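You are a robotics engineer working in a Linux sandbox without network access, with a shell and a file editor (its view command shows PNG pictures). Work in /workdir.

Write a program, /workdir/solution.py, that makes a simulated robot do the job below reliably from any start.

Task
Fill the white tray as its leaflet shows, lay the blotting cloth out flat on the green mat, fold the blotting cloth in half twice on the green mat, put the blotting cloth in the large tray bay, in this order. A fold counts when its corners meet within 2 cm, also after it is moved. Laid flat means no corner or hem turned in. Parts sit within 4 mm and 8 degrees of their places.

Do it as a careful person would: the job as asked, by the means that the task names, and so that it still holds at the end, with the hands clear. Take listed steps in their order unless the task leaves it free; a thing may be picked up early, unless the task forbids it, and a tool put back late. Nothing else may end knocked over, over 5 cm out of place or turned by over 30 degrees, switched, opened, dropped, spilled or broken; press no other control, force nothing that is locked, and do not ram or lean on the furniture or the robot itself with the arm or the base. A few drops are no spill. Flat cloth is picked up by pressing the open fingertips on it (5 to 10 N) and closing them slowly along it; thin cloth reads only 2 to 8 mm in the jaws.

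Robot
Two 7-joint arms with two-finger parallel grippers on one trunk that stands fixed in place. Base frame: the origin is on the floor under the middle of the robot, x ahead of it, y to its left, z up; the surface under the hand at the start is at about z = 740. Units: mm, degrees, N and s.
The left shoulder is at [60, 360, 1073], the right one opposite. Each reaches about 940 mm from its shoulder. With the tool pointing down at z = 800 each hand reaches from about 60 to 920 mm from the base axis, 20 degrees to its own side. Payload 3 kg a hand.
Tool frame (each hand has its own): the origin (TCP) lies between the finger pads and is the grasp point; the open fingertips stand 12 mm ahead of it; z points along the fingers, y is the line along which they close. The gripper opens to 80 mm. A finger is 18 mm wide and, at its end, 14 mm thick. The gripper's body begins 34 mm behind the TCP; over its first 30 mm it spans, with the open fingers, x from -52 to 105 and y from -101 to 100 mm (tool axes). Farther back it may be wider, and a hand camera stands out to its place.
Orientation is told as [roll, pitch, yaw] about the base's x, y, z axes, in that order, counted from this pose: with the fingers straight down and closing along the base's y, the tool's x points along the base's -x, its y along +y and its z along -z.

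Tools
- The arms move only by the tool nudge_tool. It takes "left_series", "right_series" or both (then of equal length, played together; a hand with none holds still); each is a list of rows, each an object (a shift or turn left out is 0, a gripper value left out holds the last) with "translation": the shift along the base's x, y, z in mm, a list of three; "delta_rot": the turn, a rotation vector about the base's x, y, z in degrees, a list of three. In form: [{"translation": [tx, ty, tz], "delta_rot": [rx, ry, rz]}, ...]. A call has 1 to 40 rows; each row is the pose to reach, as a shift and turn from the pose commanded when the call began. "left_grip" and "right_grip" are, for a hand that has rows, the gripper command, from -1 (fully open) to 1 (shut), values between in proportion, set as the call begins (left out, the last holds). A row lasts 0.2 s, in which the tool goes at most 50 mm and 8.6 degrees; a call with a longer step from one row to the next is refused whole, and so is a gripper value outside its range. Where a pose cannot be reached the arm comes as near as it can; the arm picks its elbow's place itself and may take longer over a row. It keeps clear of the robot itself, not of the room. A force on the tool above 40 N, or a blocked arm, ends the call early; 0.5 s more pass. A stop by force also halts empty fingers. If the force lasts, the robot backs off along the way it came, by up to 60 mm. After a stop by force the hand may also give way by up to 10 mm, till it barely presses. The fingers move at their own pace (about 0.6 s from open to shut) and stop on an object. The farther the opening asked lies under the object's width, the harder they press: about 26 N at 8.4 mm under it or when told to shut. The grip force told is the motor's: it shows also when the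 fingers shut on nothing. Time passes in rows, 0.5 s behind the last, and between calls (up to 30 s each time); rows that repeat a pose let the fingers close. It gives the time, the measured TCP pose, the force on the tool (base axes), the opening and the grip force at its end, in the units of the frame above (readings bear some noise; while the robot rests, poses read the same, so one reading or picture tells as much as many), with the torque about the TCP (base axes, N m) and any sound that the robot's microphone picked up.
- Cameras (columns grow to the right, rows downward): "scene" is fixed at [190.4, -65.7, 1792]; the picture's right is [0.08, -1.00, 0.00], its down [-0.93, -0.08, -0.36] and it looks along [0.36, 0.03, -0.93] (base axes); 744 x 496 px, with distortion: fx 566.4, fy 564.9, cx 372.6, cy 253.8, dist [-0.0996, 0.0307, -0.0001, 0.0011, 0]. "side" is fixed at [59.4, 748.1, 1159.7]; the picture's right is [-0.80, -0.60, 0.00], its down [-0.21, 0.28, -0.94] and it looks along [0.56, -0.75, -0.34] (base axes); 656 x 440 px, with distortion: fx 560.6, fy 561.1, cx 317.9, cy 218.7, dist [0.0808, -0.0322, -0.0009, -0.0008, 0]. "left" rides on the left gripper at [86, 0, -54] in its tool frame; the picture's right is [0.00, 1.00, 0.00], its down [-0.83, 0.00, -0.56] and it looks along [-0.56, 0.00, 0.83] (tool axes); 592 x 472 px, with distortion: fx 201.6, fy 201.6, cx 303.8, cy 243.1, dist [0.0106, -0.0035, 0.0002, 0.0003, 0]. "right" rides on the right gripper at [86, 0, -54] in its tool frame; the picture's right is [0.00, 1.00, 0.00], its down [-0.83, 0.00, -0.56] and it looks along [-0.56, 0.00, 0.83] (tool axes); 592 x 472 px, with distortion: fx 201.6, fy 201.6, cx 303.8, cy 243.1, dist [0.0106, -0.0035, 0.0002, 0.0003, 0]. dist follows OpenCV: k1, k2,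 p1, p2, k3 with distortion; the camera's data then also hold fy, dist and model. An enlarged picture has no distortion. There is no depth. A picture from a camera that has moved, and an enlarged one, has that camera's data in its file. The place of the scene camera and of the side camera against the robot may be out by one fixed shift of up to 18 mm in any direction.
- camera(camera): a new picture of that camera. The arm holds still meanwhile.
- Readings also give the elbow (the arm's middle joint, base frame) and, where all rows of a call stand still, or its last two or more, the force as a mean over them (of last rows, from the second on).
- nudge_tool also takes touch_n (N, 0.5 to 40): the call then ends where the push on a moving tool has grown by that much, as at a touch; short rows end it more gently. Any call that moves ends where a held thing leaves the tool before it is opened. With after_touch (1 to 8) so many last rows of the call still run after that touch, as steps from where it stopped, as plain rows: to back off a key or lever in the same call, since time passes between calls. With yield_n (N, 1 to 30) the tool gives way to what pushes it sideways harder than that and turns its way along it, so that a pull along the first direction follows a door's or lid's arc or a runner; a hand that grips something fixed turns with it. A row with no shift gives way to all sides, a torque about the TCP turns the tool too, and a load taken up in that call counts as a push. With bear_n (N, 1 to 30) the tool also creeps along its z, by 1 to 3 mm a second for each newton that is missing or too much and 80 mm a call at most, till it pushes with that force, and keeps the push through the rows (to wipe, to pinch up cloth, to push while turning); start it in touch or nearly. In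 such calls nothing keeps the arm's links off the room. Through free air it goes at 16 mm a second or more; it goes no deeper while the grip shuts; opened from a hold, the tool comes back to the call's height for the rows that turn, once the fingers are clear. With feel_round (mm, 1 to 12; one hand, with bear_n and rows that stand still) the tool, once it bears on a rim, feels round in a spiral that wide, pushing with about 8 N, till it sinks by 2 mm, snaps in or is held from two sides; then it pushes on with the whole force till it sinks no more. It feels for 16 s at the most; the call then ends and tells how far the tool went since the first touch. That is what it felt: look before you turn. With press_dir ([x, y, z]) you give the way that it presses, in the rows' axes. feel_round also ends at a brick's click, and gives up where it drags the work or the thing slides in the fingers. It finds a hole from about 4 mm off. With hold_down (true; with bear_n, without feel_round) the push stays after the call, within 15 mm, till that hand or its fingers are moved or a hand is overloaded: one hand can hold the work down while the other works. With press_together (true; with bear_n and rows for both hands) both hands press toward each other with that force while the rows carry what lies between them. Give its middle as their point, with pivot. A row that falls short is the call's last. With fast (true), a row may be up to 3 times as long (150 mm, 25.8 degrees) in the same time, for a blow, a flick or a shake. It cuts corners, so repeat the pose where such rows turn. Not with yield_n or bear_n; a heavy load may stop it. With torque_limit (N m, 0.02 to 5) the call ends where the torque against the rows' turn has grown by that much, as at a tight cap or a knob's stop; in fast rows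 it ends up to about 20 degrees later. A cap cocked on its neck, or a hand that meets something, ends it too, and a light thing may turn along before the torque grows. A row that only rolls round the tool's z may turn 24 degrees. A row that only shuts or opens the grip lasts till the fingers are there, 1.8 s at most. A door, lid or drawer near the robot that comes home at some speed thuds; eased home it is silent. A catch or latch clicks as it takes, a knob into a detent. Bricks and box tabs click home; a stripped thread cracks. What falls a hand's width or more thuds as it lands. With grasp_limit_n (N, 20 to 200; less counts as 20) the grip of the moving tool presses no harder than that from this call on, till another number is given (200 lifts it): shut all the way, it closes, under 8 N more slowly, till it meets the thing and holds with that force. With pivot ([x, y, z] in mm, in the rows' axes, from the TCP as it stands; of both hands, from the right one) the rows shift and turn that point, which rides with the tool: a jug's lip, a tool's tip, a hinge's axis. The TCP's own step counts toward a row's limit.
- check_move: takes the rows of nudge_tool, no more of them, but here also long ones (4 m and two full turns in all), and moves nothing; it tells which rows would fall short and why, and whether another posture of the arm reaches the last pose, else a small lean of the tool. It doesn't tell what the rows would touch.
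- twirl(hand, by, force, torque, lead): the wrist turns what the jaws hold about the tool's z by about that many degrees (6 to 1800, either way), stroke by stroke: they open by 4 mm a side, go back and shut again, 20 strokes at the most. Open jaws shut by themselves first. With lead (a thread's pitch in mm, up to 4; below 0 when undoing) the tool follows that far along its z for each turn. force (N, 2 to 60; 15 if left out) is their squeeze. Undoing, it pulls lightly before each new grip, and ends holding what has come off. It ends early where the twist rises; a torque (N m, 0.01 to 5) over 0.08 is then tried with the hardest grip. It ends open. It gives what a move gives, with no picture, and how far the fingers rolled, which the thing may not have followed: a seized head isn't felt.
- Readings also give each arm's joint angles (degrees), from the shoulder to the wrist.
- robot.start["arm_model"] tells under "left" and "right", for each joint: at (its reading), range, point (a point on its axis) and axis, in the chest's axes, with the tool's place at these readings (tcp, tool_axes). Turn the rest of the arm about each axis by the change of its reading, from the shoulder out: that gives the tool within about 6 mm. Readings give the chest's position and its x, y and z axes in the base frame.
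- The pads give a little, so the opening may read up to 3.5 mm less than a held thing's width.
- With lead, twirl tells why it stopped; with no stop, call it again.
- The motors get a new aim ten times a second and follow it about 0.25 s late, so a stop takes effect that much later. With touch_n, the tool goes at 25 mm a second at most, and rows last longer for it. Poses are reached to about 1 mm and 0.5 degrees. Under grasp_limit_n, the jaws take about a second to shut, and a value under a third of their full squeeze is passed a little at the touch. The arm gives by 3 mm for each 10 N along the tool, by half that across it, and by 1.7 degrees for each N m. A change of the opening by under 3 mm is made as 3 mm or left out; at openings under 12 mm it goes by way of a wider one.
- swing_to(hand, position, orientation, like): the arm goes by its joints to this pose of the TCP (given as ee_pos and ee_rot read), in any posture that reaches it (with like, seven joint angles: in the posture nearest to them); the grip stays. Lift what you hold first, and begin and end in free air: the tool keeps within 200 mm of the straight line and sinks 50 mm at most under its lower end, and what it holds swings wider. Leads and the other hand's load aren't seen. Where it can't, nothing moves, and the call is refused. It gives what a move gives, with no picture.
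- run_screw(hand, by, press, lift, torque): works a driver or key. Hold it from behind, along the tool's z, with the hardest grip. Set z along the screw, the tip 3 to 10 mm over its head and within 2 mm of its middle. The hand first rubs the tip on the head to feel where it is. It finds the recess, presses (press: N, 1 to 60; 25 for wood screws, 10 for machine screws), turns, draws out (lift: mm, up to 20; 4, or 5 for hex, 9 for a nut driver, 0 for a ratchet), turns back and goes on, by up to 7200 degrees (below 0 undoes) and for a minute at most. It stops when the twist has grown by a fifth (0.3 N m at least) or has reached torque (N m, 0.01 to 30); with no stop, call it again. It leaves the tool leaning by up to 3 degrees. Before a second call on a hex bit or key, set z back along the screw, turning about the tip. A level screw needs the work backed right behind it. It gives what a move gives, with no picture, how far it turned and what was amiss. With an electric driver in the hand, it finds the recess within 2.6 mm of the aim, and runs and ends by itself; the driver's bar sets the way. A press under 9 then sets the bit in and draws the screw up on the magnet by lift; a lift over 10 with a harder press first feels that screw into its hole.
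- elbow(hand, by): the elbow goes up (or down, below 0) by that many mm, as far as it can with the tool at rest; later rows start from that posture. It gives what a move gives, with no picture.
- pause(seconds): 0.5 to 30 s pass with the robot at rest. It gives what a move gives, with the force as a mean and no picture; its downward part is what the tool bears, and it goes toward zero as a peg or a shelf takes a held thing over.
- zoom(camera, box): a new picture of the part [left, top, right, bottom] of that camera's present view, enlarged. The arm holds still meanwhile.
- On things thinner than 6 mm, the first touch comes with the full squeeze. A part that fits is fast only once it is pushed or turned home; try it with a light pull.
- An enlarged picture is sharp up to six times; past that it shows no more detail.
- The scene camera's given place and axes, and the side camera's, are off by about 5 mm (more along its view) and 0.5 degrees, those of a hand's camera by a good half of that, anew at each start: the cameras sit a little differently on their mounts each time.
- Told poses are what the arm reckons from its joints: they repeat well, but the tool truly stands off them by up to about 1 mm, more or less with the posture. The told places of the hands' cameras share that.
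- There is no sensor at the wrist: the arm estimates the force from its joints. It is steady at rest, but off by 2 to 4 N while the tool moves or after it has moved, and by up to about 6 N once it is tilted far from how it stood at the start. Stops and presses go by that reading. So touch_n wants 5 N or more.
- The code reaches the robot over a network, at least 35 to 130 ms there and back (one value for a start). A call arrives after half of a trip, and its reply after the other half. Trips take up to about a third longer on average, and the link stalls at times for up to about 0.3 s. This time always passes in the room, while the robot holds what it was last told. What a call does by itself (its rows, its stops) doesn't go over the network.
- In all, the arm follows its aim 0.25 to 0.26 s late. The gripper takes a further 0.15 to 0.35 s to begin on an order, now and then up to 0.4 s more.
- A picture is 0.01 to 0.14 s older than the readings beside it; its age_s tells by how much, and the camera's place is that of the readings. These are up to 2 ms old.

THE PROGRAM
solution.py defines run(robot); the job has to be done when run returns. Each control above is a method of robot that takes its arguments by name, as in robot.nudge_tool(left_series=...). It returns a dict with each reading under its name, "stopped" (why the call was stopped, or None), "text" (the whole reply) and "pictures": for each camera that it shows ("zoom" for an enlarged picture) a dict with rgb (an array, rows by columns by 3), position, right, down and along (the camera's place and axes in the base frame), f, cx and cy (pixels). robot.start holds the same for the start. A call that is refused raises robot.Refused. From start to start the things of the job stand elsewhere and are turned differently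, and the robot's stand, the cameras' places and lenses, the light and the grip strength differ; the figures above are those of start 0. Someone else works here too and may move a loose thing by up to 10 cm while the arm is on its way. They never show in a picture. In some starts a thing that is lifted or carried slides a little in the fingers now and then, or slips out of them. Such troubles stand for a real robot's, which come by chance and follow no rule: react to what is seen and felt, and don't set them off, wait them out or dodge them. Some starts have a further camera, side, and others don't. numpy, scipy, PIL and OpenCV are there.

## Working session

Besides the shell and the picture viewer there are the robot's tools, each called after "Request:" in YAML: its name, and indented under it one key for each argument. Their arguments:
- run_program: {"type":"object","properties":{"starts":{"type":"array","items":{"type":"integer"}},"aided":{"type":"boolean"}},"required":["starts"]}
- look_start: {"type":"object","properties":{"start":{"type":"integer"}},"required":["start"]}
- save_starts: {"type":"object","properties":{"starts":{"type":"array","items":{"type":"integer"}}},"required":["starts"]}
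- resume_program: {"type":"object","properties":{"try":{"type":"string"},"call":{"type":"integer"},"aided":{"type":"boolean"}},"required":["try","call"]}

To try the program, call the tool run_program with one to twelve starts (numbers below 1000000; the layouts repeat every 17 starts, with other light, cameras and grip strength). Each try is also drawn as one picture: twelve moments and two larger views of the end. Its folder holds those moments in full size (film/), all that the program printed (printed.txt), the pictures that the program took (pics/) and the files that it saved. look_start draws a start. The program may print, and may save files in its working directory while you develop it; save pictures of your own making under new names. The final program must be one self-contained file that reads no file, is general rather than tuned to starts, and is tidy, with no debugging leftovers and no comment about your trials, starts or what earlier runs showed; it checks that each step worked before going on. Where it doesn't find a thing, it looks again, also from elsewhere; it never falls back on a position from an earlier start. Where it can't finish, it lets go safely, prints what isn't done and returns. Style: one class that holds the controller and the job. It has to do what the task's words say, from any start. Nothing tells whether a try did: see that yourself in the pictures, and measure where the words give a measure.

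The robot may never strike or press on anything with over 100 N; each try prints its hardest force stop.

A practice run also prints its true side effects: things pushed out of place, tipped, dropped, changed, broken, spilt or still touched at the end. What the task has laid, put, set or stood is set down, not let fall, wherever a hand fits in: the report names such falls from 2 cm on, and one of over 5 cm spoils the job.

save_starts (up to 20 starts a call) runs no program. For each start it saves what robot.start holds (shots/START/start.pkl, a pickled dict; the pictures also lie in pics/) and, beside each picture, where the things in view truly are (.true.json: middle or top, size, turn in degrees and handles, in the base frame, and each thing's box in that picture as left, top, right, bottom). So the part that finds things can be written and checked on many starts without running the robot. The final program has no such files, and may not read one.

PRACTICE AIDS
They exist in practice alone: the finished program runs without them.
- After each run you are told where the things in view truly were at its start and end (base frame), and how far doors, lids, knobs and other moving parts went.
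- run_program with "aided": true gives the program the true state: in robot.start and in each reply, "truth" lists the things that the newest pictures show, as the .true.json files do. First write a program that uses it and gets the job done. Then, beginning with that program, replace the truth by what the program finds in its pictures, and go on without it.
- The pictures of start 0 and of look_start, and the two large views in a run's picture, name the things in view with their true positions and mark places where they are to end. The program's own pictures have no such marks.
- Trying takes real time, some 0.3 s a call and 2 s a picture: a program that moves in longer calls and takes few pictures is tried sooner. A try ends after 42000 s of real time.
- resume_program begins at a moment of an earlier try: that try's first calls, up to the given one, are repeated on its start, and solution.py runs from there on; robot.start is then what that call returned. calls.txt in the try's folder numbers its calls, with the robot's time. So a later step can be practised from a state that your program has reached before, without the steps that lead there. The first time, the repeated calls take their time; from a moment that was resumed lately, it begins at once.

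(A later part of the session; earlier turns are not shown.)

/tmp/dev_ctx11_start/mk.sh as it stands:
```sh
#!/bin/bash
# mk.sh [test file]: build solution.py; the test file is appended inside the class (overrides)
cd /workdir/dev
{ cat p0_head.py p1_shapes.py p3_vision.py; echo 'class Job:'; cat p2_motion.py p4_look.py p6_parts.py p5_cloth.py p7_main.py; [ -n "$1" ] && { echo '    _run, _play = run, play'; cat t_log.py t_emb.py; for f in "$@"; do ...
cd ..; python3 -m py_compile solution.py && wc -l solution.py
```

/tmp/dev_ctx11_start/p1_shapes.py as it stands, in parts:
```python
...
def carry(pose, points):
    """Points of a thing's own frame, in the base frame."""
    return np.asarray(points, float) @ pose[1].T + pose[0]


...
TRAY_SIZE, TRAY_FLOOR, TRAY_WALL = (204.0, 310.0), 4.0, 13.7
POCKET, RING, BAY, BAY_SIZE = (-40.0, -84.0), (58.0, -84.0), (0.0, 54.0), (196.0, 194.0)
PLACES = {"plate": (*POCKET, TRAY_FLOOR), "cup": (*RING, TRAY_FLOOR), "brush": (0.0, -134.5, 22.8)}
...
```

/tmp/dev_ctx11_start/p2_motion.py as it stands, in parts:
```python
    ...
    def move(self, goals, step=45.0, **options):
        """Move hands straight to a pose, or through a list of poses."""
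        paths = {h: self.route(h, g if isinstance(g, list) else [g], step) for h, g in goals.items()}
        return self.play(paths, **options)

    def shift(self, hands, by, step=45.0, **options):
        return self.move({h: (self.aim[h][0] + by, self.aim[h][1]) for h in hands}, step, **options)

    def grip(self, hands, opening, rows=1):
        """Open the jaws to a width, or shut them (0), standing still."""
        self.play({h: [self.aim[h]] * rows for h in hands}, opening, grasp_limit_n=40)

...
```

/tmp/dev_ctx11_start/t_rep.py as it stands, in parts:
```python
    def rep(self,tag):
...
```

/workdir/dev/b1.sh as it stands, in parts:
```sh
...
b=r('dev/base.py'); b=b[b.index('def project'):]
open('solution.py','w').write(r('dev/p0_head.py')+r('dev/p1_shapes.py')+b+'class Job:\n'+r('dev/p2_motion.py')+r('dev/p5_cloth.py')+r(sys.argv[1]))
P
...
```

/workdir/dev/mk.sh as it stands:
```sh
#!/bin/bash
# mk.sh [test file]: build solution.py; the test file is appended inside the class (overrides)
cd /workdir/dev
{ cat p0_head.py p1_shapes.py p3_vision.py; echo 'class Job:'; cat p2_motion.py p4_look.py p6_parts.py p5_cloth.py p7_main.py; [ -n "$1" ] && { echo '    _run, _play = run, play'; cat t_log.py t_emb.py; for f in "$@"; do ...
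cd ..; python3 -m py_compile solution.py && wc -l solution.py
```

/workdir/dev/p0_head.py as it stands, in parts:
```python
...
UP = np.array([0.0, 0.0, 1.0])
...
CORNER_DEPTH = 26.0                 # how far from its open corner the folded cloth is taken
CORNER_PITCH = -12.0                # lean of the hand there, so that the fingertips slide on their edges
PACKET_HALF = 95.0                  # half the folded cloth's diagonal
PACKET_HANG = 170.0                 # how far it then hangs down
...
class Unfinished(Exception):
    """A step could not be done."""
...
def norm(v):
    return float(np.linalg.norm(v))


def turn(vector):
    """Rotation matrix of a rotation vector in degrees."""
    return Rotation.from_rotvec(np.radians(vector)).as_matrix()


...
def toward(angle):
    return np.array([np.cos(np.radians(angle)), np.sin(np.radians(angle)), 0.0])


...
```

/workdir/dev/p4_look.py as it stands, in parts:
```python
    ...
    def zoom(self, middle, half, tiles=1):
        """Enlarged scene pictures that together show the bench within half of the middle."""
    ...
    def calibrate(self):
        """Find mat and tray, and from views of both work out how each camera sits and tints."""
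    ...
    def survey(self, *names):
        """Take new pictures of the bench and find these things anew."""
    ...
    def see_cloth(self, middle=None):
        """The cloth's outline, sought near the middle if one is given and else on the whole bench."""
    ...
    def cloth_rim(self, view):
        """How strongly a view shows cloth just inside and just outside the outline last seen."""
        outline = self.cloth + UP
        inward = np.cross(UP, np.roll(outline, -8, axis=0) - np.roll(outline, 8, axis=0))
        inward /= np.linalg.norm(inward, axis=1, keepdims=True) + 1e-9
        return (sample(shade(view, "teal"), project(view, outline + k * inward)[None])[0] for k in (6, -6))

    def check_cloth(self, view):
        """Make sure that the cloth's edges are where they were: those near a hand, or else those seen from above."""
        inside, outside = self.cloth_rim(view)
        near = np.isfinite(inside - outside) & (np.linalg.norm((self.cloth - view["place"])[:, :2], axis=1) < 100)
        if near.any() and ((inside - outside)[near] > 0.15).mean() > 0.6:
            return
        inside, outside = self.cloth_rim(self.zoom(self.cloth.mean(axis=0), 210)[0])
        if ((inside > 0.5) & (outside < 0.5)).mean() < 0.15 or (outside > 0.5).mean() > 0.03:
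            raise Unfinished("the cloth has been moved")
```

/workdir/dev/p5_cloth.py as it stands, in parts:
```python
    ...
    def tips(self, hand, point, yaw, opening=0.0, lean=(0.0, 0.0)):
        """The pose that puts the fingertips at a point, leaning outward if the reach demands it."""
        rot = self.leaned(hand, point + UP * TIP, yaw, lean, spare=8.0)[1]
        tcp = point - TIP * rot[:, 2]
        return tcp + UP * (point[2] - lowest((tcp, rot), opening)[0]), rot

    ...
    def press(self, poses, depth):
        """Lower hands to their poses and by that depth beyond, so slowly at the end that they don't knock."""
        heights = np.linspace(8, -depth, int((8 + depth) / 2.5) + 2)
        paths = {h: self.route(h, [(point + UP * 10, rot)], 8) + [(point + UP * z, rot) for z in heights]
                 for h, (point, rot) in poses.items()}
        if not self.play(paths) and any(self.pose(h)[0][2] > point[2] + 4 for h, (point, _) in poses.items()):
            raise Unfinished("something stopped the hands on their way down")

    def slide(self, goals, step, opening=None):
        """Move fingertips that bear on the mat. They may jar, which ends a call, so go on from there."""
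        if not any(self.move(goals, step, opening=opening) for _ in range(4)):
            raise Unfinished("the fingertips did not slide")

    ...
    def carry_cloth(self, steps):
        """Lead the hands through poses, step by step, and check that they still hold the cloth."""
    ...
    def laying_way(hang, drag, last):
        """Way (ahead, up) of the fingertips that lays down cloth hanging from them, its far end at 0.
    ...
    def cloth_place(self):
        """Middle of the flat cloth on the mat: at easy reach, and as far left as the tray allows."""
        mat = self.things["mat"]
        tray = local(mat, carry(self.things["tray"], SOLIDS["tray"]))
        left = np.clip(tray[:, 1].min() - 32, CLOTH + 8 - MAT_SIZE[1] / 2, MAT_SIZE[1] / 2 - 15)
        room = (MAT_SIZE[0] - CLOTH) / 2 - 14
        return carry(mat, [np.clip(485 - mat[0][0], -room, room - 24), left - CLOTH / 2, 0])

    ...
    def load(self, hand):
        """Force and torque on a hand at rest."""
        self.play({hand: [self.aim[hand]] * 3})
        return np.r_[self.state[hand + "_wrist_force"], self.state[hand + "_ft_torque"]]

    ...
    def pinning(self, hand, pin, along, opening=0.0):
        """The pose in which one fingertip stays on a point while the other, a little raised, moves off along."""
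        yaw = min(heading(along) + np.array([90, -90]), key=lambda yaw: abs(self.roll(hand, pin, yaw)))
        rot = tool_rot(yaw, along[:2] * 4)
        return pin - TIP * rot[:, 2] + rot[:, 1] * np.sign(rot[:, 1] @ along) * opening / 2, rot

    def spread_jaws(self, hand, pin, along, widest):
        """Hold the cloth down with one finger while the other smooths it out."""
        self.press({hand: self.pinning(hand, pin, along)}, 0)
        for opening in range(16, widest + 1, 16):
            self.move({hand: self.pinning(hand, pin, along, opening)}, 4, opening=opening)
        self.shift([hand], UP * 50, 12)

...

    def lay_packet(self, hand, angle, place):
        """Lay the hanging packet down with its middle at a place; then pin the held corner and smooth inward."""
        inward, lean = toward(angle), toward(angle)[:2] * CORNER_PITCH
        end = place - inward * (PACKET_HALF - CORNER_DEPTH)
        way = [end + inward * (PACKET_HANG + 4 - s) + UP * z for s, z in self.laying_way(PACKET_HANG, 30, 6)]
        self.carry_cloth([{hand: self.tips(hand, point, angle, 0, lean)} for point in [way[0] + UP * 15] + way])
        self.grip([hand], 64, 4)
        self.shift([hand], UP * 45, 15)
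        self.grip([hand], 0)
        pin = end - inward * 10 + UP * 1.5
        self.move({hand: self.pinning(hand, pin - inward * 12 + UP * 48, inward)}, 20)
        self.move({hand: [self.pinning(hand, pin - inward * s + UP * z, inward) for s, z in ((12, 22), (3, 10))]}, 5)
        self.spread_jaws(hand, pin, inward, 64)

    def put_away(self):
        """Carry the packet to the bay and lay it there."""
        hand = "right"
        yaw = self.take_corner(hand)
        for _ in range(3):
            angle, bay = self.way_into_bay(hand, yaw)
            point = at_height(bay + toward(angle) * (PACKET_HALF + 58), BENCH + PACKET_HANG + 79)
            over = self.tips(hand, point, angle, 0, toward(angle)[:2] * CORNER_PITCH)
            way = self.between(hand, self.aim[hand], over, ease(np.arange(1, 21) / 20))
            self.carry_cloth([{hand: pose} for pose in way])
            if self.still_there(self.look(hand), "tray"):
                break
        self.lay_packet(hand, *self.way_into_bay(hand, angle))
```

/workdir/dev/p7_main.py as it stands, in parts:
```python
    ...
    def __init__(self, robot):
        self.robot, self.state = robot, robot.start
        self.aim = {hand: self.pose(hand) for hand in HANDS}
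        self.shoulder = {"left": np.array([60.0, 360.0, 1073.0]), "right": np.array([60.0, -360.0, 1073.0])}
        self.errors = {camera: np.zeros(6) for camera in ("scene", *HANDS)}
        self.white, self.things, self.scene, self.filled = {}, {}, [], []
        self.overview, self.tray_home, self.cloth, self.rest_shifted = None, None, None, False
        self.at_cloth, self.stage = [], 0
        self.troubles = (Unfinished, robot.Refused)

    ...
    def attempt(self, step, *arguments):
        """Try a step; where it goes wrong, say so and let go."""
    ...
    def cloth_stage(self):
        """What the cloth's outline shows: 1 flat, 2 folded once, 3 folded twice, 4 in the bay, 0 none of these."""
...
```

```bash
cd /workdir; python3 - <<'E'
import re
p='dev/p5_cloth.py'; s=open(p).read()
old=s[s.index('    def lay_packet('):s.index('    def put_away(')]
new='''    def lay_packet(self, hand, angle, place):
        """Lay the hanging packet down with its middle at a place, and smooth the ridge that the jaws have made."""
        inward, lean = toward(angle), toward(angle)[:2] * CORNER_PITCH
        end = place - inward * (PACKET_HALF - CORNER_DEPTH + 14)
        way = [end + inward * (PACKET_HANG + 4 - s) + UP * z for s, z in self.laying_way(PACKET_HANG, 30, 6)]
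        self.carry_cloth([{hand: self.tips(hand, point, angle, 0, lean)} for point in [way[0] + UP * 15] + way])
        self.grip([hand], 64, 4)
        self.shift([hand], UP * 45, 15)
        self.grip([hand], 0)
        pin = end + inward * 30 + UP
        self.move({hand: self.pinning(hand, pin + UP * 50, -inward)}, 20)
        self.spread_jaws(hand, pin, -inward, 64)

'''
s=s.replace(old,new); open(p,'w').write(s)
p='dev/p4_look.py'; s=open(p).read()
old=s[s.index('        inside, outside = self.cloth_rim(self.zoom('):]
new='''        middle = self.cloth.mean(axis=0)
        inside, outside = self.cloth_rim(self.zoom(middle, 210)[0])
        changed = ((inside > 0.5) & (outside < 0.5)).mean() < 0.15 or (outside > 0.5).mean() > 0.03
        if changed and norm(middle - self.doubted) > 4:
            self.doubted = middle
            raise Unfinished("the cloth seems to have been moved")
'''
s=s.replace(old,new); open(p,'w').write(s)
p='dev/p7_main.py'; s=open(p).read()
s=s.replace("self.at_cloth, self.stage = [], 0","self.at_cloth, self.stage, self.doubted = [], 0, np.zeros(3)")
open(p,'w').write(s)
E
python3 - <<'E'
import pickle,glob,numpy as np,sys
sys.path.insert(0,'/workdir')
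for r in ('073','075'):
  for d in sorted(glob.glob(f'/workdir/runs/{r}_start*')):
    kept,things,_,_=pickle.load(open(d+'/kept.pkl','rb'))
    bay=[k for k in kept if k[0]==4 and k[2]]
    if not bay: continue
    o=bay[0][1]; T=things['tray']; L=(o-T[0])@T[1]-[0,54,0]; C=(np.array(bay[0][2]['own_corners']).mean(0)-T[0])@T[1]-[0,54,0]
    print(r,d.split('start')[1],L.min(0)[:2].round(),L.max(0)[:2].round(),C[:2].round())
E
```

```text
073 18 [-76. -72.] [73. 73.] [72. 65.]
073 19 [-69. -73.] [74. 70.] [-58. -66.]
073 20 [-71. -78.] [70. 66.] [69. 62.]
073 21 [-84. -78.] [73. 75.] [ 51. -76.]Traceback (most recent call last):
  File "<stdin>", line 5, in <module>
FileNotFoundError: [Errno 2] No such file or directory: '/workdir/runs/073_start22/kept.pkl'
```

```bash
cd /workdir; python3 - <<'E'
import pickle,glob,numpy as np,sys,os
for r in ('073','075'):
  for d in sorted(glob.glob(f'/workdir/runs/{r}_start*')):
    if not os.path.exists(d+'/kept.pkl'): continue
    kept,things,_,_=pickle.load(open(d+'/kept.pkl','rb'))
    bay=[k for k in kept if k[0]==4 and k[2]]
    if not bay: continue
    o=bay[0][1]; T=things['tray']; L=(o-T[0])@T[1]-[0,54,0]; C=(np.array(bay[0][2]['own_corners']).mean(0)-T[0])@T[1]-[0,54,0]
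    u=np.sign(C)*[1,1,0]/2**.5
    print(r,d.split('start')[1],'along',(L@u).min().round(),(L@u).max().round(),'box',np.abs(L[:,:2]).max().round())
E
```

```text
073 18 along -98.0 97.0 box 76.0
073 19 along -96.0 95.0 box 74.0
073 20 along -101.0 94.0 box 78.0
073 21 along -97.0 93.0 box 84.0
073 24 along -98.0 97.0 box 74.0
073 25 along -102.0 95.0 box 75.0
073 26 along -102.0 91.0 box 78.0
073 28 along -103.0 95.0 box 75.0
073 29 along -94.0 95.0 box 76.0
075 0 along -104.0 93.0 box 83.0
075 1 along -133.0 58.0 box 100.0
075 10 along -117.0 77.0 box 89.0
075 12 along -136.0 37.0 box 99.0
075 13 along -109.0 89.0 box 84.0
075 15 along -106.0 90.0 box 79.0
075 2 along -137.0 40.0 box 103.0
075 3 along -110.0 86.0 box 92.0
075 5 along -138.0 49.0 box 100.0
075 7 along -109.0 82.0 box 85.0
075 9 along -140.0 48.0 box 102.0
```

```bash
cd /workdir; sed -i 's/(PACKET_HALF - CORNER_DEPTH + 14)/(PACKET_HALF - CORNER_DEPTH)/' dev/p5_cloth.py
python3 - <<'E'
s=open('dev/t_v8.py').read()
sub=s[:s.index('    def lay_packet')]
t=sub+'''    def lay_packet(self, hand, angle, place):
        inward, lean = toward(angle), toward(angle)[:2] * CORNER_PITCH
        end = place - inward * (PACKET_HALF - CORNER_DEPTH); O=(end,turn(UP*(angle+180)))
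        way = [end + inward * (PACKET_HANG + 4 - s) + UP * z for s, z in self.laying_way(PACKET_HANG, 30, 6)]
        self.sub('up')
        self.carry_cloth([{hand: self.tips(hand, point, angle, 0, lean)} for point in [way[0] + UP * 15] + way])
        self.grip([hand], 64, 4)
        self.shift([hand], UP * 45, 15)
        self.sub('rel',O)
        if self.AST:
            spot = end + inward * (48 - CORNER_DEPTH)
            self.move({hand: self.tips(hand, spot + UP * 50, angle)}, 20, opening=24)
            self.grip([hand], 24, 2)
            pose = self.tips(hand, spot + UP * 0.3, angle)
            self.press({hand: pose}, 0)
            self.sub('ast',O)
            for opening in (38, 52, 66):
                self.slide({hand: pose}, 3, opening)
            self.sub('spr',O)
            self.shift([hand], UP * 50, 12)
            self.sub('off',O)
        self.grip([hand], 0)
        pin = end + inward * (56 - CORNER_DEPTH) + UP
        self.move({hand: self.pinning(hand, pin + UP * 50, -inward)}, 20)
        self.press({hand: self.pinning(hand, pin, -inward)}, 0)
        self.sub('pin',O)
        for opening in range(16, 65, 16):
            self.move({hand: self.pinning(hand, pin, -inward, opening)}, 4, opening=opening)
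            if opening==32: self.sub('s32',O)
        self.shift([hand], UP * 50, 12)
        self.sub('end',O)
    def run(self):
        import traceback
        global CORNER_DEPTH
        self.AST=1; self.fill_tray=lambda *a:None
        try:
            self.calibrate(); self.survey('tray','leaflet','rest',*PLACES); self.see_cloth()
            for self.stage,step in enumerate((self.spread_cloth,self.fold_across,self.fold_over,self.put_away)):
                self.attempt(step); self.see_cloth(carry(self.things["tray"], [*BAY, 0]) if self.stage == 3 else self.cloth_place())
                if self.stage!=1: self.rep(self.cloth_stage())
                if self.cloth_stage()!=self.stage+1: return
            plain=self.corners
            def corners(o):
                K=plain(o); j=int(np.argmin([norm(k-self.C.mean(0)) for k in K]))
                return [K[(j-1+n)%4] for n in range(4)]
            self.check_cloth=lambda v:None
            for self.AST,CORNER_DEPTH in ((1,19),):
                self.cloth=self.cloth+UP*TRAY_FLOOR; self.corners=corners; self.put_away(); self.corners=plain
                self.see_cloth(carry(self.things["tray"], [*BAY, 0])); self.rep('again')
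        except Exception as e:
            print(traceback.format_exc()[-400:] if not isinstance(e,Unfinished) else e)
'''
open('dev/t_v10.py','w').write(t)
E
bash dev/mk.sh dev/t_rep.py dev/t_v10.py
```

```text
1664 solution.py
```

Request:
run_program:
  starts: [0,1,2,3,5,7,9,11,12,13,14,15]
  aided: true

```text
start 0: the program ran to its end; ended at 332 s after 172 calls; force stops 0; side effects: bu tray is still touched; picture: runs/077_start0/film.png
truly, at the start (base frame, mm): build-up tray middle [523.0, 42.0, 752.0], turned 110.0 degrees; welled mixing plate middle [729.0, 245.0, 747.0], turned 1.0 degrees; rinsing cup middle [709.0, 353.0, 765.0], turned -118.0 degrees; build-up brush middle [740.0, 14.0, 763.0], turned -89.0 degrees; blotting cloth middle [522.0, 296.0, 742.0], its own corners [[376.0, 333.0, 741.0], [398.0, 206.0, 741.0], [655.0, 198.0, 741.0], [606.0, 227.0, 752.0]], 59% lying open; green mat top [555.0, -255.0, 740.0], turned -90.0 degrees; large tray bay top [472.0, 24.0, 744.0], turned 110.0 degrees; premolar section middle [800.0, -103.0, 762.0], turned -90.0 degrees; premolar die middle [800.0, -144.0, 760.0], turned -90.0 degrees; wooden brush rest middle [739.0, 27.0, 752.0], turned -89.0 degrees; incisor section middle [801.0, -186.0, 763.0], turned -90.0 degrees; molar die middle [800.0, -228.0, 760.0], turned -90.0 degrees; double molar section middle [845.0, -102.0, 762.0], turned -90.0 degrees; canine die middle [845.0, -144.0, 760.0], turned -90.0 degrees; single molar section middle [845.0, -186.0, 762.0], turned -90.0 degrees
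truly, at the end (base frame, mm): build-up tray middle [557.0, 24.0, 752.0], turned 112.0 degrees; welled mixing plate middle [729.0, 245.0, 747.0], turned 1.0 degrees; rinsing cup middle [709.0, 353.0, 765.0], turned -118.0 degrees; build-up brush middle [752.0, 17.0, 763.0], turned -80.0 degrees; blotting cloth middle [500.0, 7.0, 747.0], its own corners [[470.0, -88.0, 748.0], [470.0, -85.0, 745.0], [464.0, -75.0, 751.0], [462.0, -79.0, 749.0]], 28% lying open; green mat top [555.0, -255.0, 740.0], turned -90.0 degrees; large tray bay top [507.0, 4.0, 744.0], turned 112.0 degrees; wooden brush rest middle [750.0, 29.0, 752.0], turned -80.0 degrees; premolar section middle [800.0, -103.0, 762.0], turned -90.0 degrees; premolar die middle [800.0, -144.0, 760.0], turned -90.0 degrees; incisor section middle [801.0, -186.0, 763.0], turned -90.0 degrees; molar die middle [800.0, -228.0, 760.0], turned -90.0 degrees; double molar section middle [845.0, -102.0, 762.0], turned -90.0 degrees; canine die middle [845.0, -144.0, 760.0], turned -90.0 degrees; die rack middle [845.0, -165.0, 753.0], turned -90.0 degrees; single molar section middle [845.0, -186.0, 762.0], turned -90.0 degrees
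S 1 0.99 1.004 [104,93,90,90] z 747.0
S 3 GAP 6 [[0,4,1],[0,3,2],[3,4,4]] [139,137,137,141] 754.0
S 4 GAP 13 [[-1,-2,2],[-8,7,4],[-5,10,6]] [141,132,137,141] 761.0
the cloth was not caught

start 1: the program ran to its end; ended at 393 s after 205 calls; force stops 0; side effects: none; picture: runs/077_start1/film.png
truly, at the start (base frame, mm): build-up tray middle [572.0, -49.0, 752.0], turned -157.0 degrees; welled mixing plate middle [748.0, 207.0, 747.0], turned -87.0 degrees; rinsing cup middle [746.0, 304.0, 765.0], turned 85.0 degrees; build-up brush middle [816.0, 158.0, 744.0], turned 83.0 degrees; blotting cloth middle [567.0, 256.0, 742.0], its own corners [[418.0, 282.0, 741.0], [450.0, 156.0, 741.0], [707.0, 168.0, 741.0], [656.0, 193.0, 752.0]], 60% lying open; green mat top [605.0, -305.0, 740.0], turned -90.0 degrees; large tray bay top [593.0, -99.0, 744.0], turned -157.0 degrees; premolar section middle [850.0, -153.0, 762.0], turned -90.0 degrees; premolar die middle [850.0, -194.0, 760.0], turned -90.0 degrees; incisor section middle [851.0, -236.0, 763.0], turned -90.0 degrees; molar die middle [850.0, -278.0, 760.0], turned -90.0 degrees; double molar section middle [895.0, -152.0, 762.0], turned -90.0 degrees; canine die middle [895.0, -194.0, 760.0], turned -90.0 degrees; single molar section middle [895.0, -236.0, 762.0], turned -90.0 degrees; wooden brush rest middle [781.0, 74.0, 752.0], turned -101.0 degrees; die rack middle [895.0, -215.0, 753.0], turned -90.0 degrees
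truly, at the end (base frame, mm): build-up tray middle [579.0, -10.0, 752.0], turned -173.0 degrees; welled mixing plate middle [748.0, 207.0, 747.0], turned -87.0 degrees; rinsing cup middle [746.0, 304.0, 765.0], turned 85.0 degrees; build-up brush middle [816.0, 158.0, 744.0], turned 83.0 degrees; blotting cloth middle [650.0, -18.0, 759.0], its own corners [[619.0, -69.0, 745.0], [656.0, 53.0, 756.0], [551.0, -145.0, 754.0], [678.0, 53.0, 763.0]], 33% lying open; green mat top [605.0, -305.0, 740.0], turned -90.0 degrees; large tray bay top [586.0, -63.0, 744.0], turned -173.0 degrees
S 1 0.99 0.999 [104,90,93,87] z 747.0
S 3 GAP 5 [[-2,4,0],[-1,3,2],[2,3,3]] [137,135,136,139] 756.0
S 4 GAP 17 [[0,-7,2],[3,3,2],[2,9,7]] [143,137,135,139] 762.0
S again GAP 235 [[-37,-122,-11],[22,0,7],[-105,-198,-2]] [199,196,127,92] 795.0

start 2: the program ran to its end; ended at 446 s after 231 calls; force stops 2, the hardest at 40 N; side effects: none; picture: runs/077_start2/film.png
truly, at the start (base frame, mm): build-up tray middle [582.0, -47.0, 752.0], turned 15.0 degrees; welled mixing plate middle [757.0, 234.0, 747.0], turned -91.0 degrees; rinsing cup middle [817.0, 324.0, 765.0], turned -179.0 degrees; build-up brush middle [823.0, 192.0, 744.0], turned -97.0 degrees; blotting cloth middle [572.0, 246.0, 742.0], its own corners [[426.0, 283.0, 741.0], [448.0, 156.0, 741.0], [705.0, 148.0, 741.0], [656.0, 177.0, 752.0]], 59% lying open; green mat top [605.0, -305.0, 740.0], turned -90.0 degrees; large tray bay top [568.0, 5.0, 744.0], turned 15.0 degrees; incisor section middle [851.0, -236.0, 763.0], turned -90.0 degrees; premolar die middle [850.0, -194.0, 760.0], turned -90.0 degrees; molar die middle [850.0, -278.0, 760.0], turned -90.0 degrees; premolar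 section middle [850.0, -153.0, 762.0], turned -90.0 degrees; single molar section middle [895.0, -236.0, 762.0], turned -90.0 degrees; canine die middle [895.0, -194.0, 760.0], turned -90.0 degrees; canine section middle [895.0, -278.0, 763.0], turned -90.0 degrees; double molar section middle [895.0, -152.0, 762.0], turned -90.0 degrees; die rack middle [895.0, -215.0, 753.0], turned -90.0 degrees
truly, at the end (base frame, mm): build-up tray middle [564.0, -9.0, 752.0], turned -1.0 degrees; welled mixing plate middle [757.0, 234.0, 747.0], turned -91.0 degrees; rinsing cup middle [817.0, 324.0, 765.0], turned -179.0 degrees; build-up brush middle [823.0, 192.0, 744.0], turned -97.0 degrees; blotting cloth middle [584.0, 91.0, 751.0], its own corners [[619.0, 146.0, 753.0], [552.0, 217.0, 741.0], [474.0, -10.0, 748.0], [479.0, 1.0, 745.0]], 42% lying open; green mat top [605.0, -305.0, 740.0], turned -90.0 degrees; large tray bay top [565.0, 45.0, 744.0], turned -1.0 degrees
STOP ['<genexpr>', 'slide'] t at 40 N (t S 1 0.99 1.014 [104,92,88,78] z 747.0
S 3 GAP 6 [[0,6,0],[-4,4,1],[-1,4,2]] [136,137,138,144] 755.0
S 4 GAP 18 [[-9,6,0],[-8,7,5],[-11,10,10]] [130,137,139,142] 761.0
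STOP ['<genexpr>', 'slide'] t at 40 N (t S again GAP 240 [[67,-71,12],[-73,-216,4],[-78,-227,7]] [240,136,268,124] 774.0

start 3: the program ran to its end; ended at 340 s after 174 calls; force stops 0; side effects: bu tray is still touched; picture: runs/077_start3/film.png
truly, at the start (base frame, mm): build-up tray middle [418.0, -139.0, 752.0], turned 174.0 degrees; welled mixing plate middle [666.0, 179.0, 747.0], turned 90.0 degrees; rinsing cup middle [685.0, 291.0, 765.0], turned 95.0 degrees; build-up brush middle [669.0, 133.0, 759.0], turned 117.0 degrees; blotting cloth middle [404.0, 193.0, 743.0], its own corners [[260.0, 232.0, 741.0], [279.0, 105.0, 741.0], [535.0, 93.0, 741.0], [487.0, 123.0, 752.0]], 59% lying open; green mat top [455.0, -355.0, 740.0], turned -90.0 degrees; large tray bay top [413.0, -193.0, 744.0], turned 174.0 degrees; wooden brush rest middle [645.0, -23.0, 752.0], turned -90.0 degrees; premolar section middle [700.0, -203.0, 762.0], turned -90.0 degrees; premolar die middle [700.0, -244.0, 760.0], turned -90.0 degrees; incisor section middle [701.0, -286.0, 763.0], turned -90.0 degrees; molar die middle [700.0, -328.0, 760.0], turned -90.0 degrees; double molar section middle [745.0, -202.0, 762.0], turned -90.0 degrees; canine die middle [745.0, -244.0, 760.0], turned -90.0 degrees; single molar section middle [745.0, -286.0, 762.0], turned -90.0 degrees; build-up tray leaflet middle [865.0, 75.0, 873.0], turned -96.0 degrees
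truly, at the end (base frame, mm): build-up tray middle [400.0, -64.0, 752.0], turned 178.0 degrees; welled mixing plate middle [666.0, 179.0, 747.0], turned 90.0 degrees; rinsing cup middle [685.0, 291.0, 765.0], turned 95.0 degrees; build-up brush middle [669.0, 133.0, 759.0], turned 117.0 degrees; blotting cloth middle [403.0, -122.0, 747.0], its own corners [[333.0, -193.0, 752.0], [328.0, -178.0, 744.0], [338.0, -182.0, 750.0], [329.0, -182.0, 749.0]], 27% lying open; green mat top [455.0, -355.0, 740.0], turned -90.0 degrees; large tray bay top [398.0, -118.0, 744.0], turned 178.0 degrees; premolar section middle [700.0, -203.0, 762.0], turned -90.0 degrees; wooden brush rest middle [645.0, -23.0, 752.0], turned -90.0 degrees; premolar die middle [700.0, -244.0, 760.0], turned -90.0 degrees; incisor section middle [701.0, -286.0, 763.0], turned -90.0 degrees; molar die middle [700.0, -328.0, 760.0], turned -90.0 degrees; double molar section middle [745.0, -202.0, 762.0], turned -90.0 degrees; canine die middle [745.0, -244.0, 760.0], turned -90.0 degrees; die rack middle [745.0, -265.0, 753.0], turned -90.0 degrees; single molar section middle [745.0, -286.0, 762.0], turned -90.0 degrees
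S 1 0.99 0.993 [99,92,92,95] z 749.0
S 3 GAP 13 [[1,0,0],[-1,0,1],[12,-3,3]] [136,137,137,140] 759.0
S 4 GAP 17 [[5,-15,7],[1,-4,5],[10,-6,5]] [149,131,137,138] 762.0
the cloth was not caught

start 5: the program ran to its end; ended at 364 s after 194 calls; force stops 0; side effects: none; picture: runs/077_start5/film.png
truly, at the start (base frame, mm): build-up tray middle [523.0, -11.0, 752.0], turned 85.0 degrees; welled mixing plate middle [746.0, 240.0, 747.0], turned -90.0 degrees; rinsing cup middle [715.0, 365.0, 765.0], turned -61.0 degrees; build-up brush middle [758.0, 158.0, 753.0], turned -81.0 degrees; blotting cloth middle [522.0, 296.0, 742.0], its own corners [[376.0, 333.0, 741.0], [398.0, 206.0, 741.0], [655.0, 198.0, 741.0], [606.0, 227.0, 752.0]], 59% lying open; green mat top [555.0, -255.0, 740.0], turned -90.0 degrees; large tray bay top [470.0, -6.0, 744.0], turned 85.0 degrees; premolar section middle [800.0, -103.0, 762.0], turned -90.0 degrees; premolar die middle [800.0, -144.0, 760.0], turned -90.0 degrees; build-up tray leaflet middle [894.0, 176.0, 873.0], turned -88.0 degrees; wooden brush rest middle [745.0, 77.0, 752.0], turned -90.0 degrees; incisor section middle [801.0, -186.0, 763.0], turned -90.0 degrees; molar die middle [800.0, -228.0, 760.0], turned -90.0 degrees; double molar section middle [845.0, -102.0, 762.0], turned -90.0 degrees; canine die middle [845.0, -144.0, 760.0], turned -90.0 degrees; single molar section middle [845.0, -186.0, 762.0], turned -90.0 degrees
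truly, at the end (base frame, mm): build-up tray middle [510.0, 22.0, 752.0], turned 82.0 degrees; welled mixing plate middle [746.0, 240.0, 747.0], turned -90.0 degrees; rinsing cup middle [715.0, 365.0, 765.0], turned -61.0 degrees; build-up brush middle [758.0, 158.0, 753.0], turned -81.0 degrees; blotting cloth middle [511.0, 66.0, 756.0], its own corners [[499.0, -18.0, 752.0], [527.0, 161.0, 741.0], [360.0, -2.0, 755.0], [487.0, 137.0, 755.0]], 30% lying open; green mat top [555.0, -255.0, 740.0], turned -90.0 degrees; large tray bay top [456.0, 29.0, 744.0], turned 82.0 degrees
S 1 0.98 1.012 [98,93,92,88] z 746.0
S 3 GAP 6 [[1,4,1],[2,3,2],[4,4,3]] [137,136,138,140] 755.0
S 4 GAP 22 [[-8,-17,0],[-2,-19,6],[-4,-17,13]] [137,142,83,138] 766.0
S again GAP 234 [[-28,-179,11],[-40,-24,14],[-167,-163,14]] [137,238,123,90] 795.0

start 7: the program ran to its end; ended at 405 s after 213 calls; force stops 0; side effects: none; picture: runs/077_start7/film.png
truly, at the start (base frame, mm): build-up tray middle [591.0, -134.0, 752.0], turned -156.0 degrees; welled mixing plate middle [820.0, 153.0, 747.0], turned 34.0 degrees; rinsing cup middle [709.0, 309.0, 765.0], turned 28.0 degrees; build-up brush middle [838.0, -40.0, 763.0], turned -116.0 degrees; blotting cloth middle [555.0, 192.0, 743.0], its own corners [[409.0, 230.0, 741.0], [431.0, 101.0, 741.0], [688.0, 95.0, 741.0], [638.0, 123.0, 753.0]], 59% lying open; green mat top [605.0, -355.0, 740.0], turned -90.0 degrees; large tray bay top [614.0, -183.0, 744.0], turned -156.0 degrees; premolar die middle [850.0, -244.0, 760.0], turned -90.0 degrees; premolar section middle [850.0, -203.0, 762.0], turned -90.0 degrees; incisor section middle [851.0, -286.0, 763.0], turned -90.0 degrees; molar die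 middle [850.0, -328.0, 760.0], turned -90.0 degrees; canine die middle [895.0, -244.0, 760.0], turned -90.0 degrees; double molar section middle [895.0, -202.0, 762.0], turned -90.0 degrees; single molar section middle [895.0, -286.0, 762.0], turned -90.0 degrees; die rack middle [895.0, -265.0, 753.0], turned -90.0 degrees; canine section middle [895.0, -328.0, 763.0], turned -90.0 degrees
truly, at the end (base frame, mm): build-up tray middle [573.0, -67.0, 752.0], turned -179.0 degrees; welled mixing plate middle [820.0, 153.0, 747.0], turned 34.0 degrees; rinsing cup middle [709.0, 309.0, 765.0], turned 28.0 degrees; build-up brush middle [838.0, -40.0, 763.0], turned -116.0 degrees; blotting cloth middle [641.0, -71.0, 757.0], its own corners [[598.0, -104.0, 746.0], [628.0, -18.0, 771.0], [531.0, -185.0, 751.0], [603.0, -56.0, 750.0]], 29% lying open; green mat top [605.0, -355.0, 740.0], turned -90.0 degrees; large tray bay top [574.0, -121.0, 744.0], turned -179.0 degrees
S 1 0.99 1.019 [104,93,92,92] z 748.0
S 3 GAP 12 [[-1,2,0],[1,1,4],[10,1,4]] [139,136,137,138] 759.0
S 4 GAP 12 [[1,-7,6],[5,-2,6],[9,2,7]] [144,136,136,138] 760.0
S again GAP 194 [[-30,-86,-25],[-25,-38,-21],[-97,-167,-20]] [196,200,85,96] 800.0

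start 9: the program ran to its end; ended at 372 s after 185 calls; force stops 1, the hardest at 40 N; side effects: bu tray is still touched; bu cloth is still touched; picture: runs/077_start9/film.png
truly, at the start (base frame, mm): build-up tray middle [577.0, -73.0, 752.0], turned -14.0 degrees; welled mixing plate middle [812.0, 237.0, 747.0], turned -107.0 degrees; rinsing cup middle [778.0, 344.0, 765.0], turned -141.0 degrees; build-up brush middle [847.0, 148.0, 744.0], turned 91.0 degrees; blotting cloth middle [562.0, 254.0, 742.0], its own corners [[421.0, 309.0, 741.0], [428.0, 179.0, 741.0], [682.0, 142.0, 741.0], [638.0, 176.0, 752.0]], 59% lying open; green mat top [605.0, -305.0, 740.0], turned -90.0 degrees; large tray bay top [591.0, -20.0, 744.0], turned -14.0 degrees; premolar section middle [850.0, -153.0, 762.0], turned -90.0 degrees; premolar die middle [850.0, -194.0, 760.0], turned -90.0 degrees; incisor section middle [851.0, -236.0, 763.0], turned -90.0 degrees; molar die middle [850.0, -278.0, 760.0], turned -90.0 degrees; wooden brush rest middle [795.0, 27.0, 752.0], turned -90.0 degrees; double molar section middle [895.0, -152.0, 762.0], turned -90.0 degrees; canine die middle [895.0, -194.0, 760.0], turned -90.0 degrees; single molar section middle [895.0, -236.0, 762.0], turned -90.0 degrees; die rack middle [895.0, -215.0, 753.0], turned -90.0 degrees
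truly, at the end (base frame, mm): build-up tray middle [559.0, -8.0, 752.0], turned -1.0 degrees; welled mixing plate middle [812.0, 237.0, 747.0], turned -107.0 degrees; rinsing cup middle [778.0, 344.0, 765.0], turned -141.0 degrees; build-up brush middle [847.0, 148.0, 744.0], turned 91.0 degrees; blotting cloth middle [570.0, 35.0, 748.0], its own corners [[499.0, -32.0, 749.0], [498.0, -27.0, 745.0], [517.0, -29.0, 749.0], [495.0, -26.0, 751.0]], 27% lying open; green mat top [605.0, -305.0, 740.0], turned -90.0 degrees; large tray bay top [560.0, 46.0, 744.0], turned -1.0 degrees; wooden brush rest middle [795.0, 27.0, 752.0], turned -90.0 degrees; premolar section middle [850.0, -153.0, 762.0], turned -90.0 degrees; premolar die middle [850.0, -194.0, 760.0], turned -90.0 degrees; incisor section middle [851.0, -236.0, 763.0], turned -90.0 degrees; double molar section middle [895.0, -152.0, 762.0], turned -90.0 degrees; canine die middle [895.0, -194.0, 760.0], turned -90.0 degrees; molar die middle [850.0, -278.0, 760.0], turned -90.0 degrees; die rack middle [895.0, -215.0, 753.0], turned -90.0 degrees; single molar section middle [895.0, -236.0, 762.0], turned -90.0 degrees
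S 1 0.99 1.013 [99,93,90,87] z 746.0
S 3 GAP 32 [[-3,7,0],[3,1,2],[6,31,3]] [137,137,141,139] 758.0
S 4 GAP 17 [[1,-5,3],[-4,3,10],[2,12,6]] [143,132,138,140] 760.0
STOP ['<genexpr>', 'slide'] t at 40 N (t the cloth was not caught

start 11: the program ran to its end; ended at 349 s after 180 calls; force stops 0; side effects: bu cloth is still touched; picture: runs/077_start11/film.png
truly, at the start (base frame, mm): build-up tray middle [600.0, 23.0, 752.0], turned -5.0 degrees; welled mixing plate middle [748.0, 247.0, 747.0], turned -93.0 degrees; rinsing cup middle [821.0, 361.0, 765.0], turned -118.0 degrees; build-up brush middle [785.0, 105.0, 744.0], turned 120.0 degrees; blotting cloth middle [572.0, 296.0, 742.0], its own corners [[426.0, 334.0, 741.0], [448.0, 206.0, 741.0], [705.0, 199.0, 741.0], [656.0, 227.0, 752.0]], 59% lying open; green mat top [605.0, -255.0, 740.0], turned -90.0 degrees; large tray bay top [605.0, 77.0, 744.0], turned -5.0 degrees; wooden brush rest middle [782.0, 29.0, 752.0], turned -73.0 degrees; premolar section middle [850.0, -102.0, 762.0], turned -90.0 degrees; premolar die middle [850.0, -144.0, 760.0], turned -90.0 degrees; incisor section middle [851.0, -186.0, 763.0], turned -90.0 degrees; molar die middle [850.0, -228.0, 760.0], turned -90.0 degrees; double molar section middle [895.0, -102.0, 762.0], turned -90.0 degrees; canine die middle [895.0, -144.0, 760.0], turned -90.0 degrees; single molar section middle [895.0, -186.0, 762.0], turned -90.0 degrees; die rack middle [895.0, -165.0, 753.0], turned -90.0 degrees
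truly, at the end (base frame, mm): build-up tray middle [621.0, -2.0, 752.0], turned 0.0 degrees; welled mixing plate middle [748.0, 247.0, 747.0], turned -93.0 degrees; rinsing cup middle [821.0, 361.0, 765.0], turned -118.0 degrees; build-up brush middle [785.0, 105.0, 744.0], turned 120.0 degrees; blotting cloth middle [706.0, 173.0, 846.0], its own corners [[631.0, 77.0, 745.0], [681.0, 248.0, 772.0], [693.0, 171.0, 987.0], [743.0, 185.0, 771.0]], 17% lying open; green mat top [605.0, -255.0, 740.0], turned -90.0 degrees; large tray bay top [621.0, 52.0, 744.0], turned 0.0 degrees; wooden brush rest middle [782.0, 29.0, 752.0], turned -73.0 degrees; build-up tray leaflet middle [996.0, 186.0, 873.0], turned -94.0 degrees; premolar section middle [850.0, -102.0, 762.0], turned -90.0 degrees; double molar section middle [895.0, -102.0, 762.0], turned -90.0 degrees; premolar die middle [850.0, -144.0, 760.0], turned -90.0 degrees; canine die middle [895.0, -144.0, 760.0], turned -90.0 degrees
S 1 0.99 1.006 [99,93,90,92] z 746.0
S 3 GAP 7 [[0,4,1],[-1,6,1],[1,6,3]] [137,133,137,141] 755.0
S 4 GAP 10 [[-4,-1,0],[-2,-2,5],[0,0,9]] [133,139,137,142] 759.0
the tray was lost from sight

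start 12: the program ran to its end; ended at 334 s after 171 calls; force stops 0; side effects: bu tray is still touched; picture: runs/077_start12/film.png
truly, at the start (base frame, mm): build-up tray middle [508.0, 62.0, 752.0], turned 163.0 degrees; welled mixing plate middle [711.0, 270.0, 747.0], turned 176.0 degrees; rinsing cup middle [763.0, 403.0, 765.0], turned -57.0 degrees; build-up brush middle [771.0, 117.0, 763.0], turned -108.0 degrees; blotting cloth middle [500.0, 361.0, 743.0], its own corners [[359.0, 408.0, 741.0], [371.0, 277.0, 741.0], [625.0, 253.0, 741.0], [578.0, 286.0, 752.0]], 60% lying open; green mat top [555.0, -205.0, 740.0], turned -90.0 degrees; large tray bay top [492.0, 10.0, 744.0], turned 163.0 degrees; incisor section middle [801.0, -136.0, 763.0], turned -90.0 degrees; premolar die middle [800.0, -94.0, 760.0], turned -90.0 degrees; molar die middle [800.0, -178.0, 760.0], turned -90.0 degrees; premolar section middle [800.0, -53.0, 762.0], turned -90.0 degrees; single molar section middle [845.0, -136.0, 762.0], turned -90.0 degrees; canine die middle [845.0, -94.0, 760.0], turned -90.0 degrees; canine section middle [845.0, -178.0, 763.0], turned -90.0 degrees; double molar section middle [845.0, -52.0, 762.0], turned -90.0 degrees; die rack middle [845.0, -115.0, 753.0], turned -90.0 degrees
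truly, at the end (base frame, mm): build-up tray middle [493.0, 113.0, 752.0], turned 170.0 degrees; welled mixing plate middle [711.0, 270.0, 747.0], turned 176.0 degrees; rinsing cup middle [763.0, 403.0, 765.0], turned -57.0 degrees; build-up brush middle [771.0, 117.0, 763.0], turned -108.0 degrees; blotting cloth middle [486.0, 53.0, 747.0], its own corners [[408.0, -5.0, 749.0], [407.0, -1.0, 744.0], [413.0, 5.0, 753.0], [410.0, 1.0, 749.0]], 27% lying open; green mat top [555.0, -205.0, 740.0], turned -90.0 degrees; large tray bay top [483.0, 60.0, 744.0], turned 170.0 degrees; premolar section middle [800.0, -53.0, 762.0], turned -90.0 degrees; premolar die middle [800.0, -94.0, 760.0], turned -90.0 degrees; wooden brush rest middle [775.0, 129.0, 752.0], turned -108.0 degrees; incisor section middle [801.0, -136.0, 763.0], turned -90.0 degrees; molar die middle [800.0, -178.0, 760.0], turned -90.0 degrees; double molar section middle [845.0, -52.0, 762.0], turned -90.0 degrees; canine die middle [845.0, -94.0, 760.0], turned -90.0 degrees; die rack middle [845.0, -115.0, 753.0], turned -90.0 degrees; single molar section middle [845.0, -136.0, 762.0], turned -90.0 degrees
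S 1 0.99 1.014 [103,93,90,90] z 747.0
S 3 GAP 8 [[2,3,1],[2,4,2],[5,5,4]] [137,138,139,141] 754.0
S 4 GAP 11 [[0,-5,4],[2,1,4],[4,5,8]] [140,137,136,138] 758.0
the cloth was not caught

start 13: the program ran to its end; ended at 390 s after 208 calls; force stops 0; side effects: none; picture: runs/077_start13/film.png
truly, at the start (base frame, mm): build-up tray middle [472.0, 48.0, 752.0], turned 28.0 degrees; welled mixing plate middle [705.0, 303.0, 747.0], turned -78.0 degrees; rinsing cup middle [669.0, 415.0, 765.0], turned -75.0 degrees; build-up brush middle [733.0, 176.0, 744.0], turned 84.0 degrees; blotting cloth middle [481.0, 355.0, 742.0], its own corners [[337.0, 399.0, 741.0], [354.0, 270.0, 741.0], [610.0, 251.0, 741.0], [562.0, 282.0, 752.0]], 60% lying open; green mat top [505.0, -205.0, 740.0], turned -90.0 degrees; large tray bay top [447.0, 95.0, 744.0], turned 28.0 degrees; wooden brush rest middle [695.0, 127.0, 752.0], turned -90.0 degrees; build-up tray leaflet middle [870.0, 233.0, 873.0], turned -91.0 degrees
truly, at the end (base frame, mm): build-up tray middle [487.0, 61.0, 752.0], turned 8.0 degrees; welled mixing plate middle [705.0, 303.0, 747.0], turned -78.0 degrees; rinsing cup middle [669.0, 415.0, 765.0], turned -75.0 degrees; build-up brush middle [733.0, 176.0, 744.0], turned 84.0 degrees; blotting cloth middle [493.0, 133.0, 753.0], its own corners [[419.0, 45.0, 745.0], [472.0, 283.0, 743.0], [430.0, 36.0, 757.0], [437.0, 36.0, 750.0]], 32% lying open; green mat top [505.0, -205.0, 740.0], turned -90.0 degrees; large tray bay top [479.0, 114.0, 744.0], turned 8.0 degrees; ball nut middle [585.0, -577.0, 752.0], turned -90.0 degrees
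S 1 0.99 1.007 [98,92,92,88] z 747.0
S 3 GAP 6 [[1,5,1],[-1,5,2],[2,4,4]] [137,134,138,141] 755.0
S 4 GAP 12 [[-1,-3,4],[-2,7,1],[-2,9,7]] [143,138,133,140] 759.0
S again GAP 251 [[-53,-238,2],[-35,-247,7],[-42,-247,14]] [243,89,228,31] 775.0

start 14: the program ran to its end; ended at 298 s after 158 calls; force stops 0; side effects: bu tray is still touched; picture: runs/077_start14/film.png
truly, at the start (base frame, mm): build-up tray middle [515.0, -18.0, 752.0], turned -90.0 degrees; welled mixing plate middle [719.0, 164.0, 747.0], turned -109.0 degrees; rinsing cup middle [754.0, 265.0, 765.0], turned 149.0 degrees; build-up brush middle [743.0, -4.0, 763.0], turned -84.0 degrees; blotting cloth middle [537.0, 209.0, 743.0], its own corners [[391.0, 241.0, 741.0], [417.0, 114.0, 741.0], [672.0, 116.0, 741.0], [624.0, 144.0, 752.0]], 60% lying open; green mat top [555.0, -355.0, 740.0], turned -90.0 degrees; large tray bay top [569.0, -18.0, 744.0], turned -90.0 degrees; premolar die middle [800.0, -244.0, 760.0], turned -90.0 degrees; incisor section middle [801.0, -286.0, 763.0], turned -90.0 degrees; premolar section middle [800.0, -203.0, 762.0], turned -90.0 degrees; molar die middle [800.0, -328.0, 760.0], turned -90.0 degrees; single molar section middle [845.0, -286.0, 762.0], turned -90.0 degrees; canine die middle [845.0, -244.0, 760.0], turned -90.0 degrees; double molar section middle [845.0, -202.0, 762.0], turned -90.0 degrees; canine section middle [845.0, -328.0, 763.0], turned -90.0 degrees; die rack middle [845.0, -265.0, 753.0], turned -90.0 degrees
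truly, at the end (base frame, mm): build-up tray middle [490.0, 6.0, 752.0], turned -91.0 degrees; welled mixing plate middle [719.0, 164.0, 747.0], turned -109.0 degrees; rinsing cup middle [754.0, 265.0, 765.0], turned 149.0 degrees; build-up brush middle [743.0, -4.0, 763.0], turned -84.0 degrees; blotting cloth middle [545.0, 2.0, 747.0], its own corners [[489.0, -76.0, 746.0], [491.0, -75.0, 745.0], [487.0, -66.0, 751.0], [489.0, -72.0, 747.0]], 27% lying open; green mat top [555.0, -355.0, 740.0], turned -90.0 degrees; large tray bay top [544.0, 5.0, 744.0], turned -91.0 degrees; wooden brush rest middle [742.0, 8.0, 752.0], turned -84.0 degrees; premolar section middle [800.0, -203.0, 762.0], turned -90.0 degrees; premolar die middle [800.0, -244.0, 760.0], turned -90.0 degrees; double molar section middle [845.0, -202.0, 762.0], turned -90.0 degrees; incisor section middle [801.0, -286.0, 763.0], turned -90.0 degrees; canine die middle [845.0, -244.0, 760.0], turned -90.0 degrees; die rack middle [845.0, -265.0, 753.0], turned -90.0 degrees; molar die middle [800.0, -328.0, 760.0], turned -90.0 degrees; single molar section middle [845.0, -286.0, 762.0], turned -90.0 degrees
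S 1 0.98 1.008 [106,93,90,87] z 746.0
S 3 GAP 7 [[2,5,1],[0,4,1],[1,4,6]] [139,134,137,142] 755.0
S 4 GAP 10 [[-2,-2,1],[-1,3,2],[-3,7,6]] [140,134,137,143] 759.0
the cloth was not caught

start 15: the program ran to its end; ended at 374 s after 198 calls; force stops 0; side effects: none; picture: runs/077_start15/film.png
truly, at the start (base frame, mm): build-up tray middle [574.0, -115.0, 752.0], turned 2.0 degrees; welled mixing plate middle [762.0, 104.0, 753.0], turned 171.0 degrees; rinsing cup middle [727.0, 219.0, 765.0], turned -79.0 degrees; build-up brush middle [784.0, 53.0, 745.0], turned 76.0 degrees; blotting cloth middle [504.0, 161.0, 743.0], its own corners [[359.0, 203.0, 741.0], [377.0, 74.0, 741.0], [633.0, 59.0, 741.0], [585.0, 90.0, 753.0]], 60% lying open; green mat top [555.0, -405.0, 740.0], turned -90.0 degrees; large tray bay top [572.0, -61.0, 744.0], turned 2.0 degrees; premolar die middle [800.0, -294.0, 760.0], turned -90.0 degrees; incisor section middle [801.0, -336.0, 763.0], turned -90.0 degrees; premolar section middle [800.0, -252.0, 762.0], turned -90.0 degrees; molar die middle [800.0, -378.0, 760.0], turned -90.0 degrees; single molar section middle [845.0, -336.0, 762.0], turned -90.0 degrees; canine die middle [845.0, -294.0, 760.0], turned -90.0 degrees; double molar section middle [845.0, -252.0, 762.0], turned -90.0 degrees; canine section middle [845.0, -378.0, 763.0], turned -90.0 degrees; wooden brush rest middle [739.0, -85.0, 752.0], turned -95.0 degrees
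truly, at the end (base frame, mm): build-up tray middle [574.0, -114.0, 752.0], turned 2.0 degrees; welled mixing plate middle [762.0, 104.0, 753.0], turned 171.0 degrees; rinsing cup middle [727.0, 219.0, 765.0], turned -79.0 degrees; build-up brush middle [784.0, 53.0, 745.0], turned 76.0 degrees; blotting cloth middle [570.0, -55.0, 747.0], its own corners [[499.0, -126.0, 748.0], [500.0, -116.0, 745.0], [499.0, -111.0, 752.0], [500.0, -116.0, 747.0]], 27% lying open; green mat top [555.0, -405.0, 740.0], turned -90.0 degrees; large tray bay top [572.0, -60.0, 744.0], turned 2.0 degrees
S 1 0.99 1.014 [103,93,92,88] z 746.0
S 3 GAP 7 [[-2,6,0],[1,4,2],[4,5,3]] [137,137,137,139] 755.0
S 4 GAP 9 [[-2,-3,5],[0,2,5],[1,5,6]] [141,138,136,140] 760.0
S again GAP 16 [[-1,-10,3],[0,0,2],[-1,5,7]] [147,137,136,139] 761.0
```

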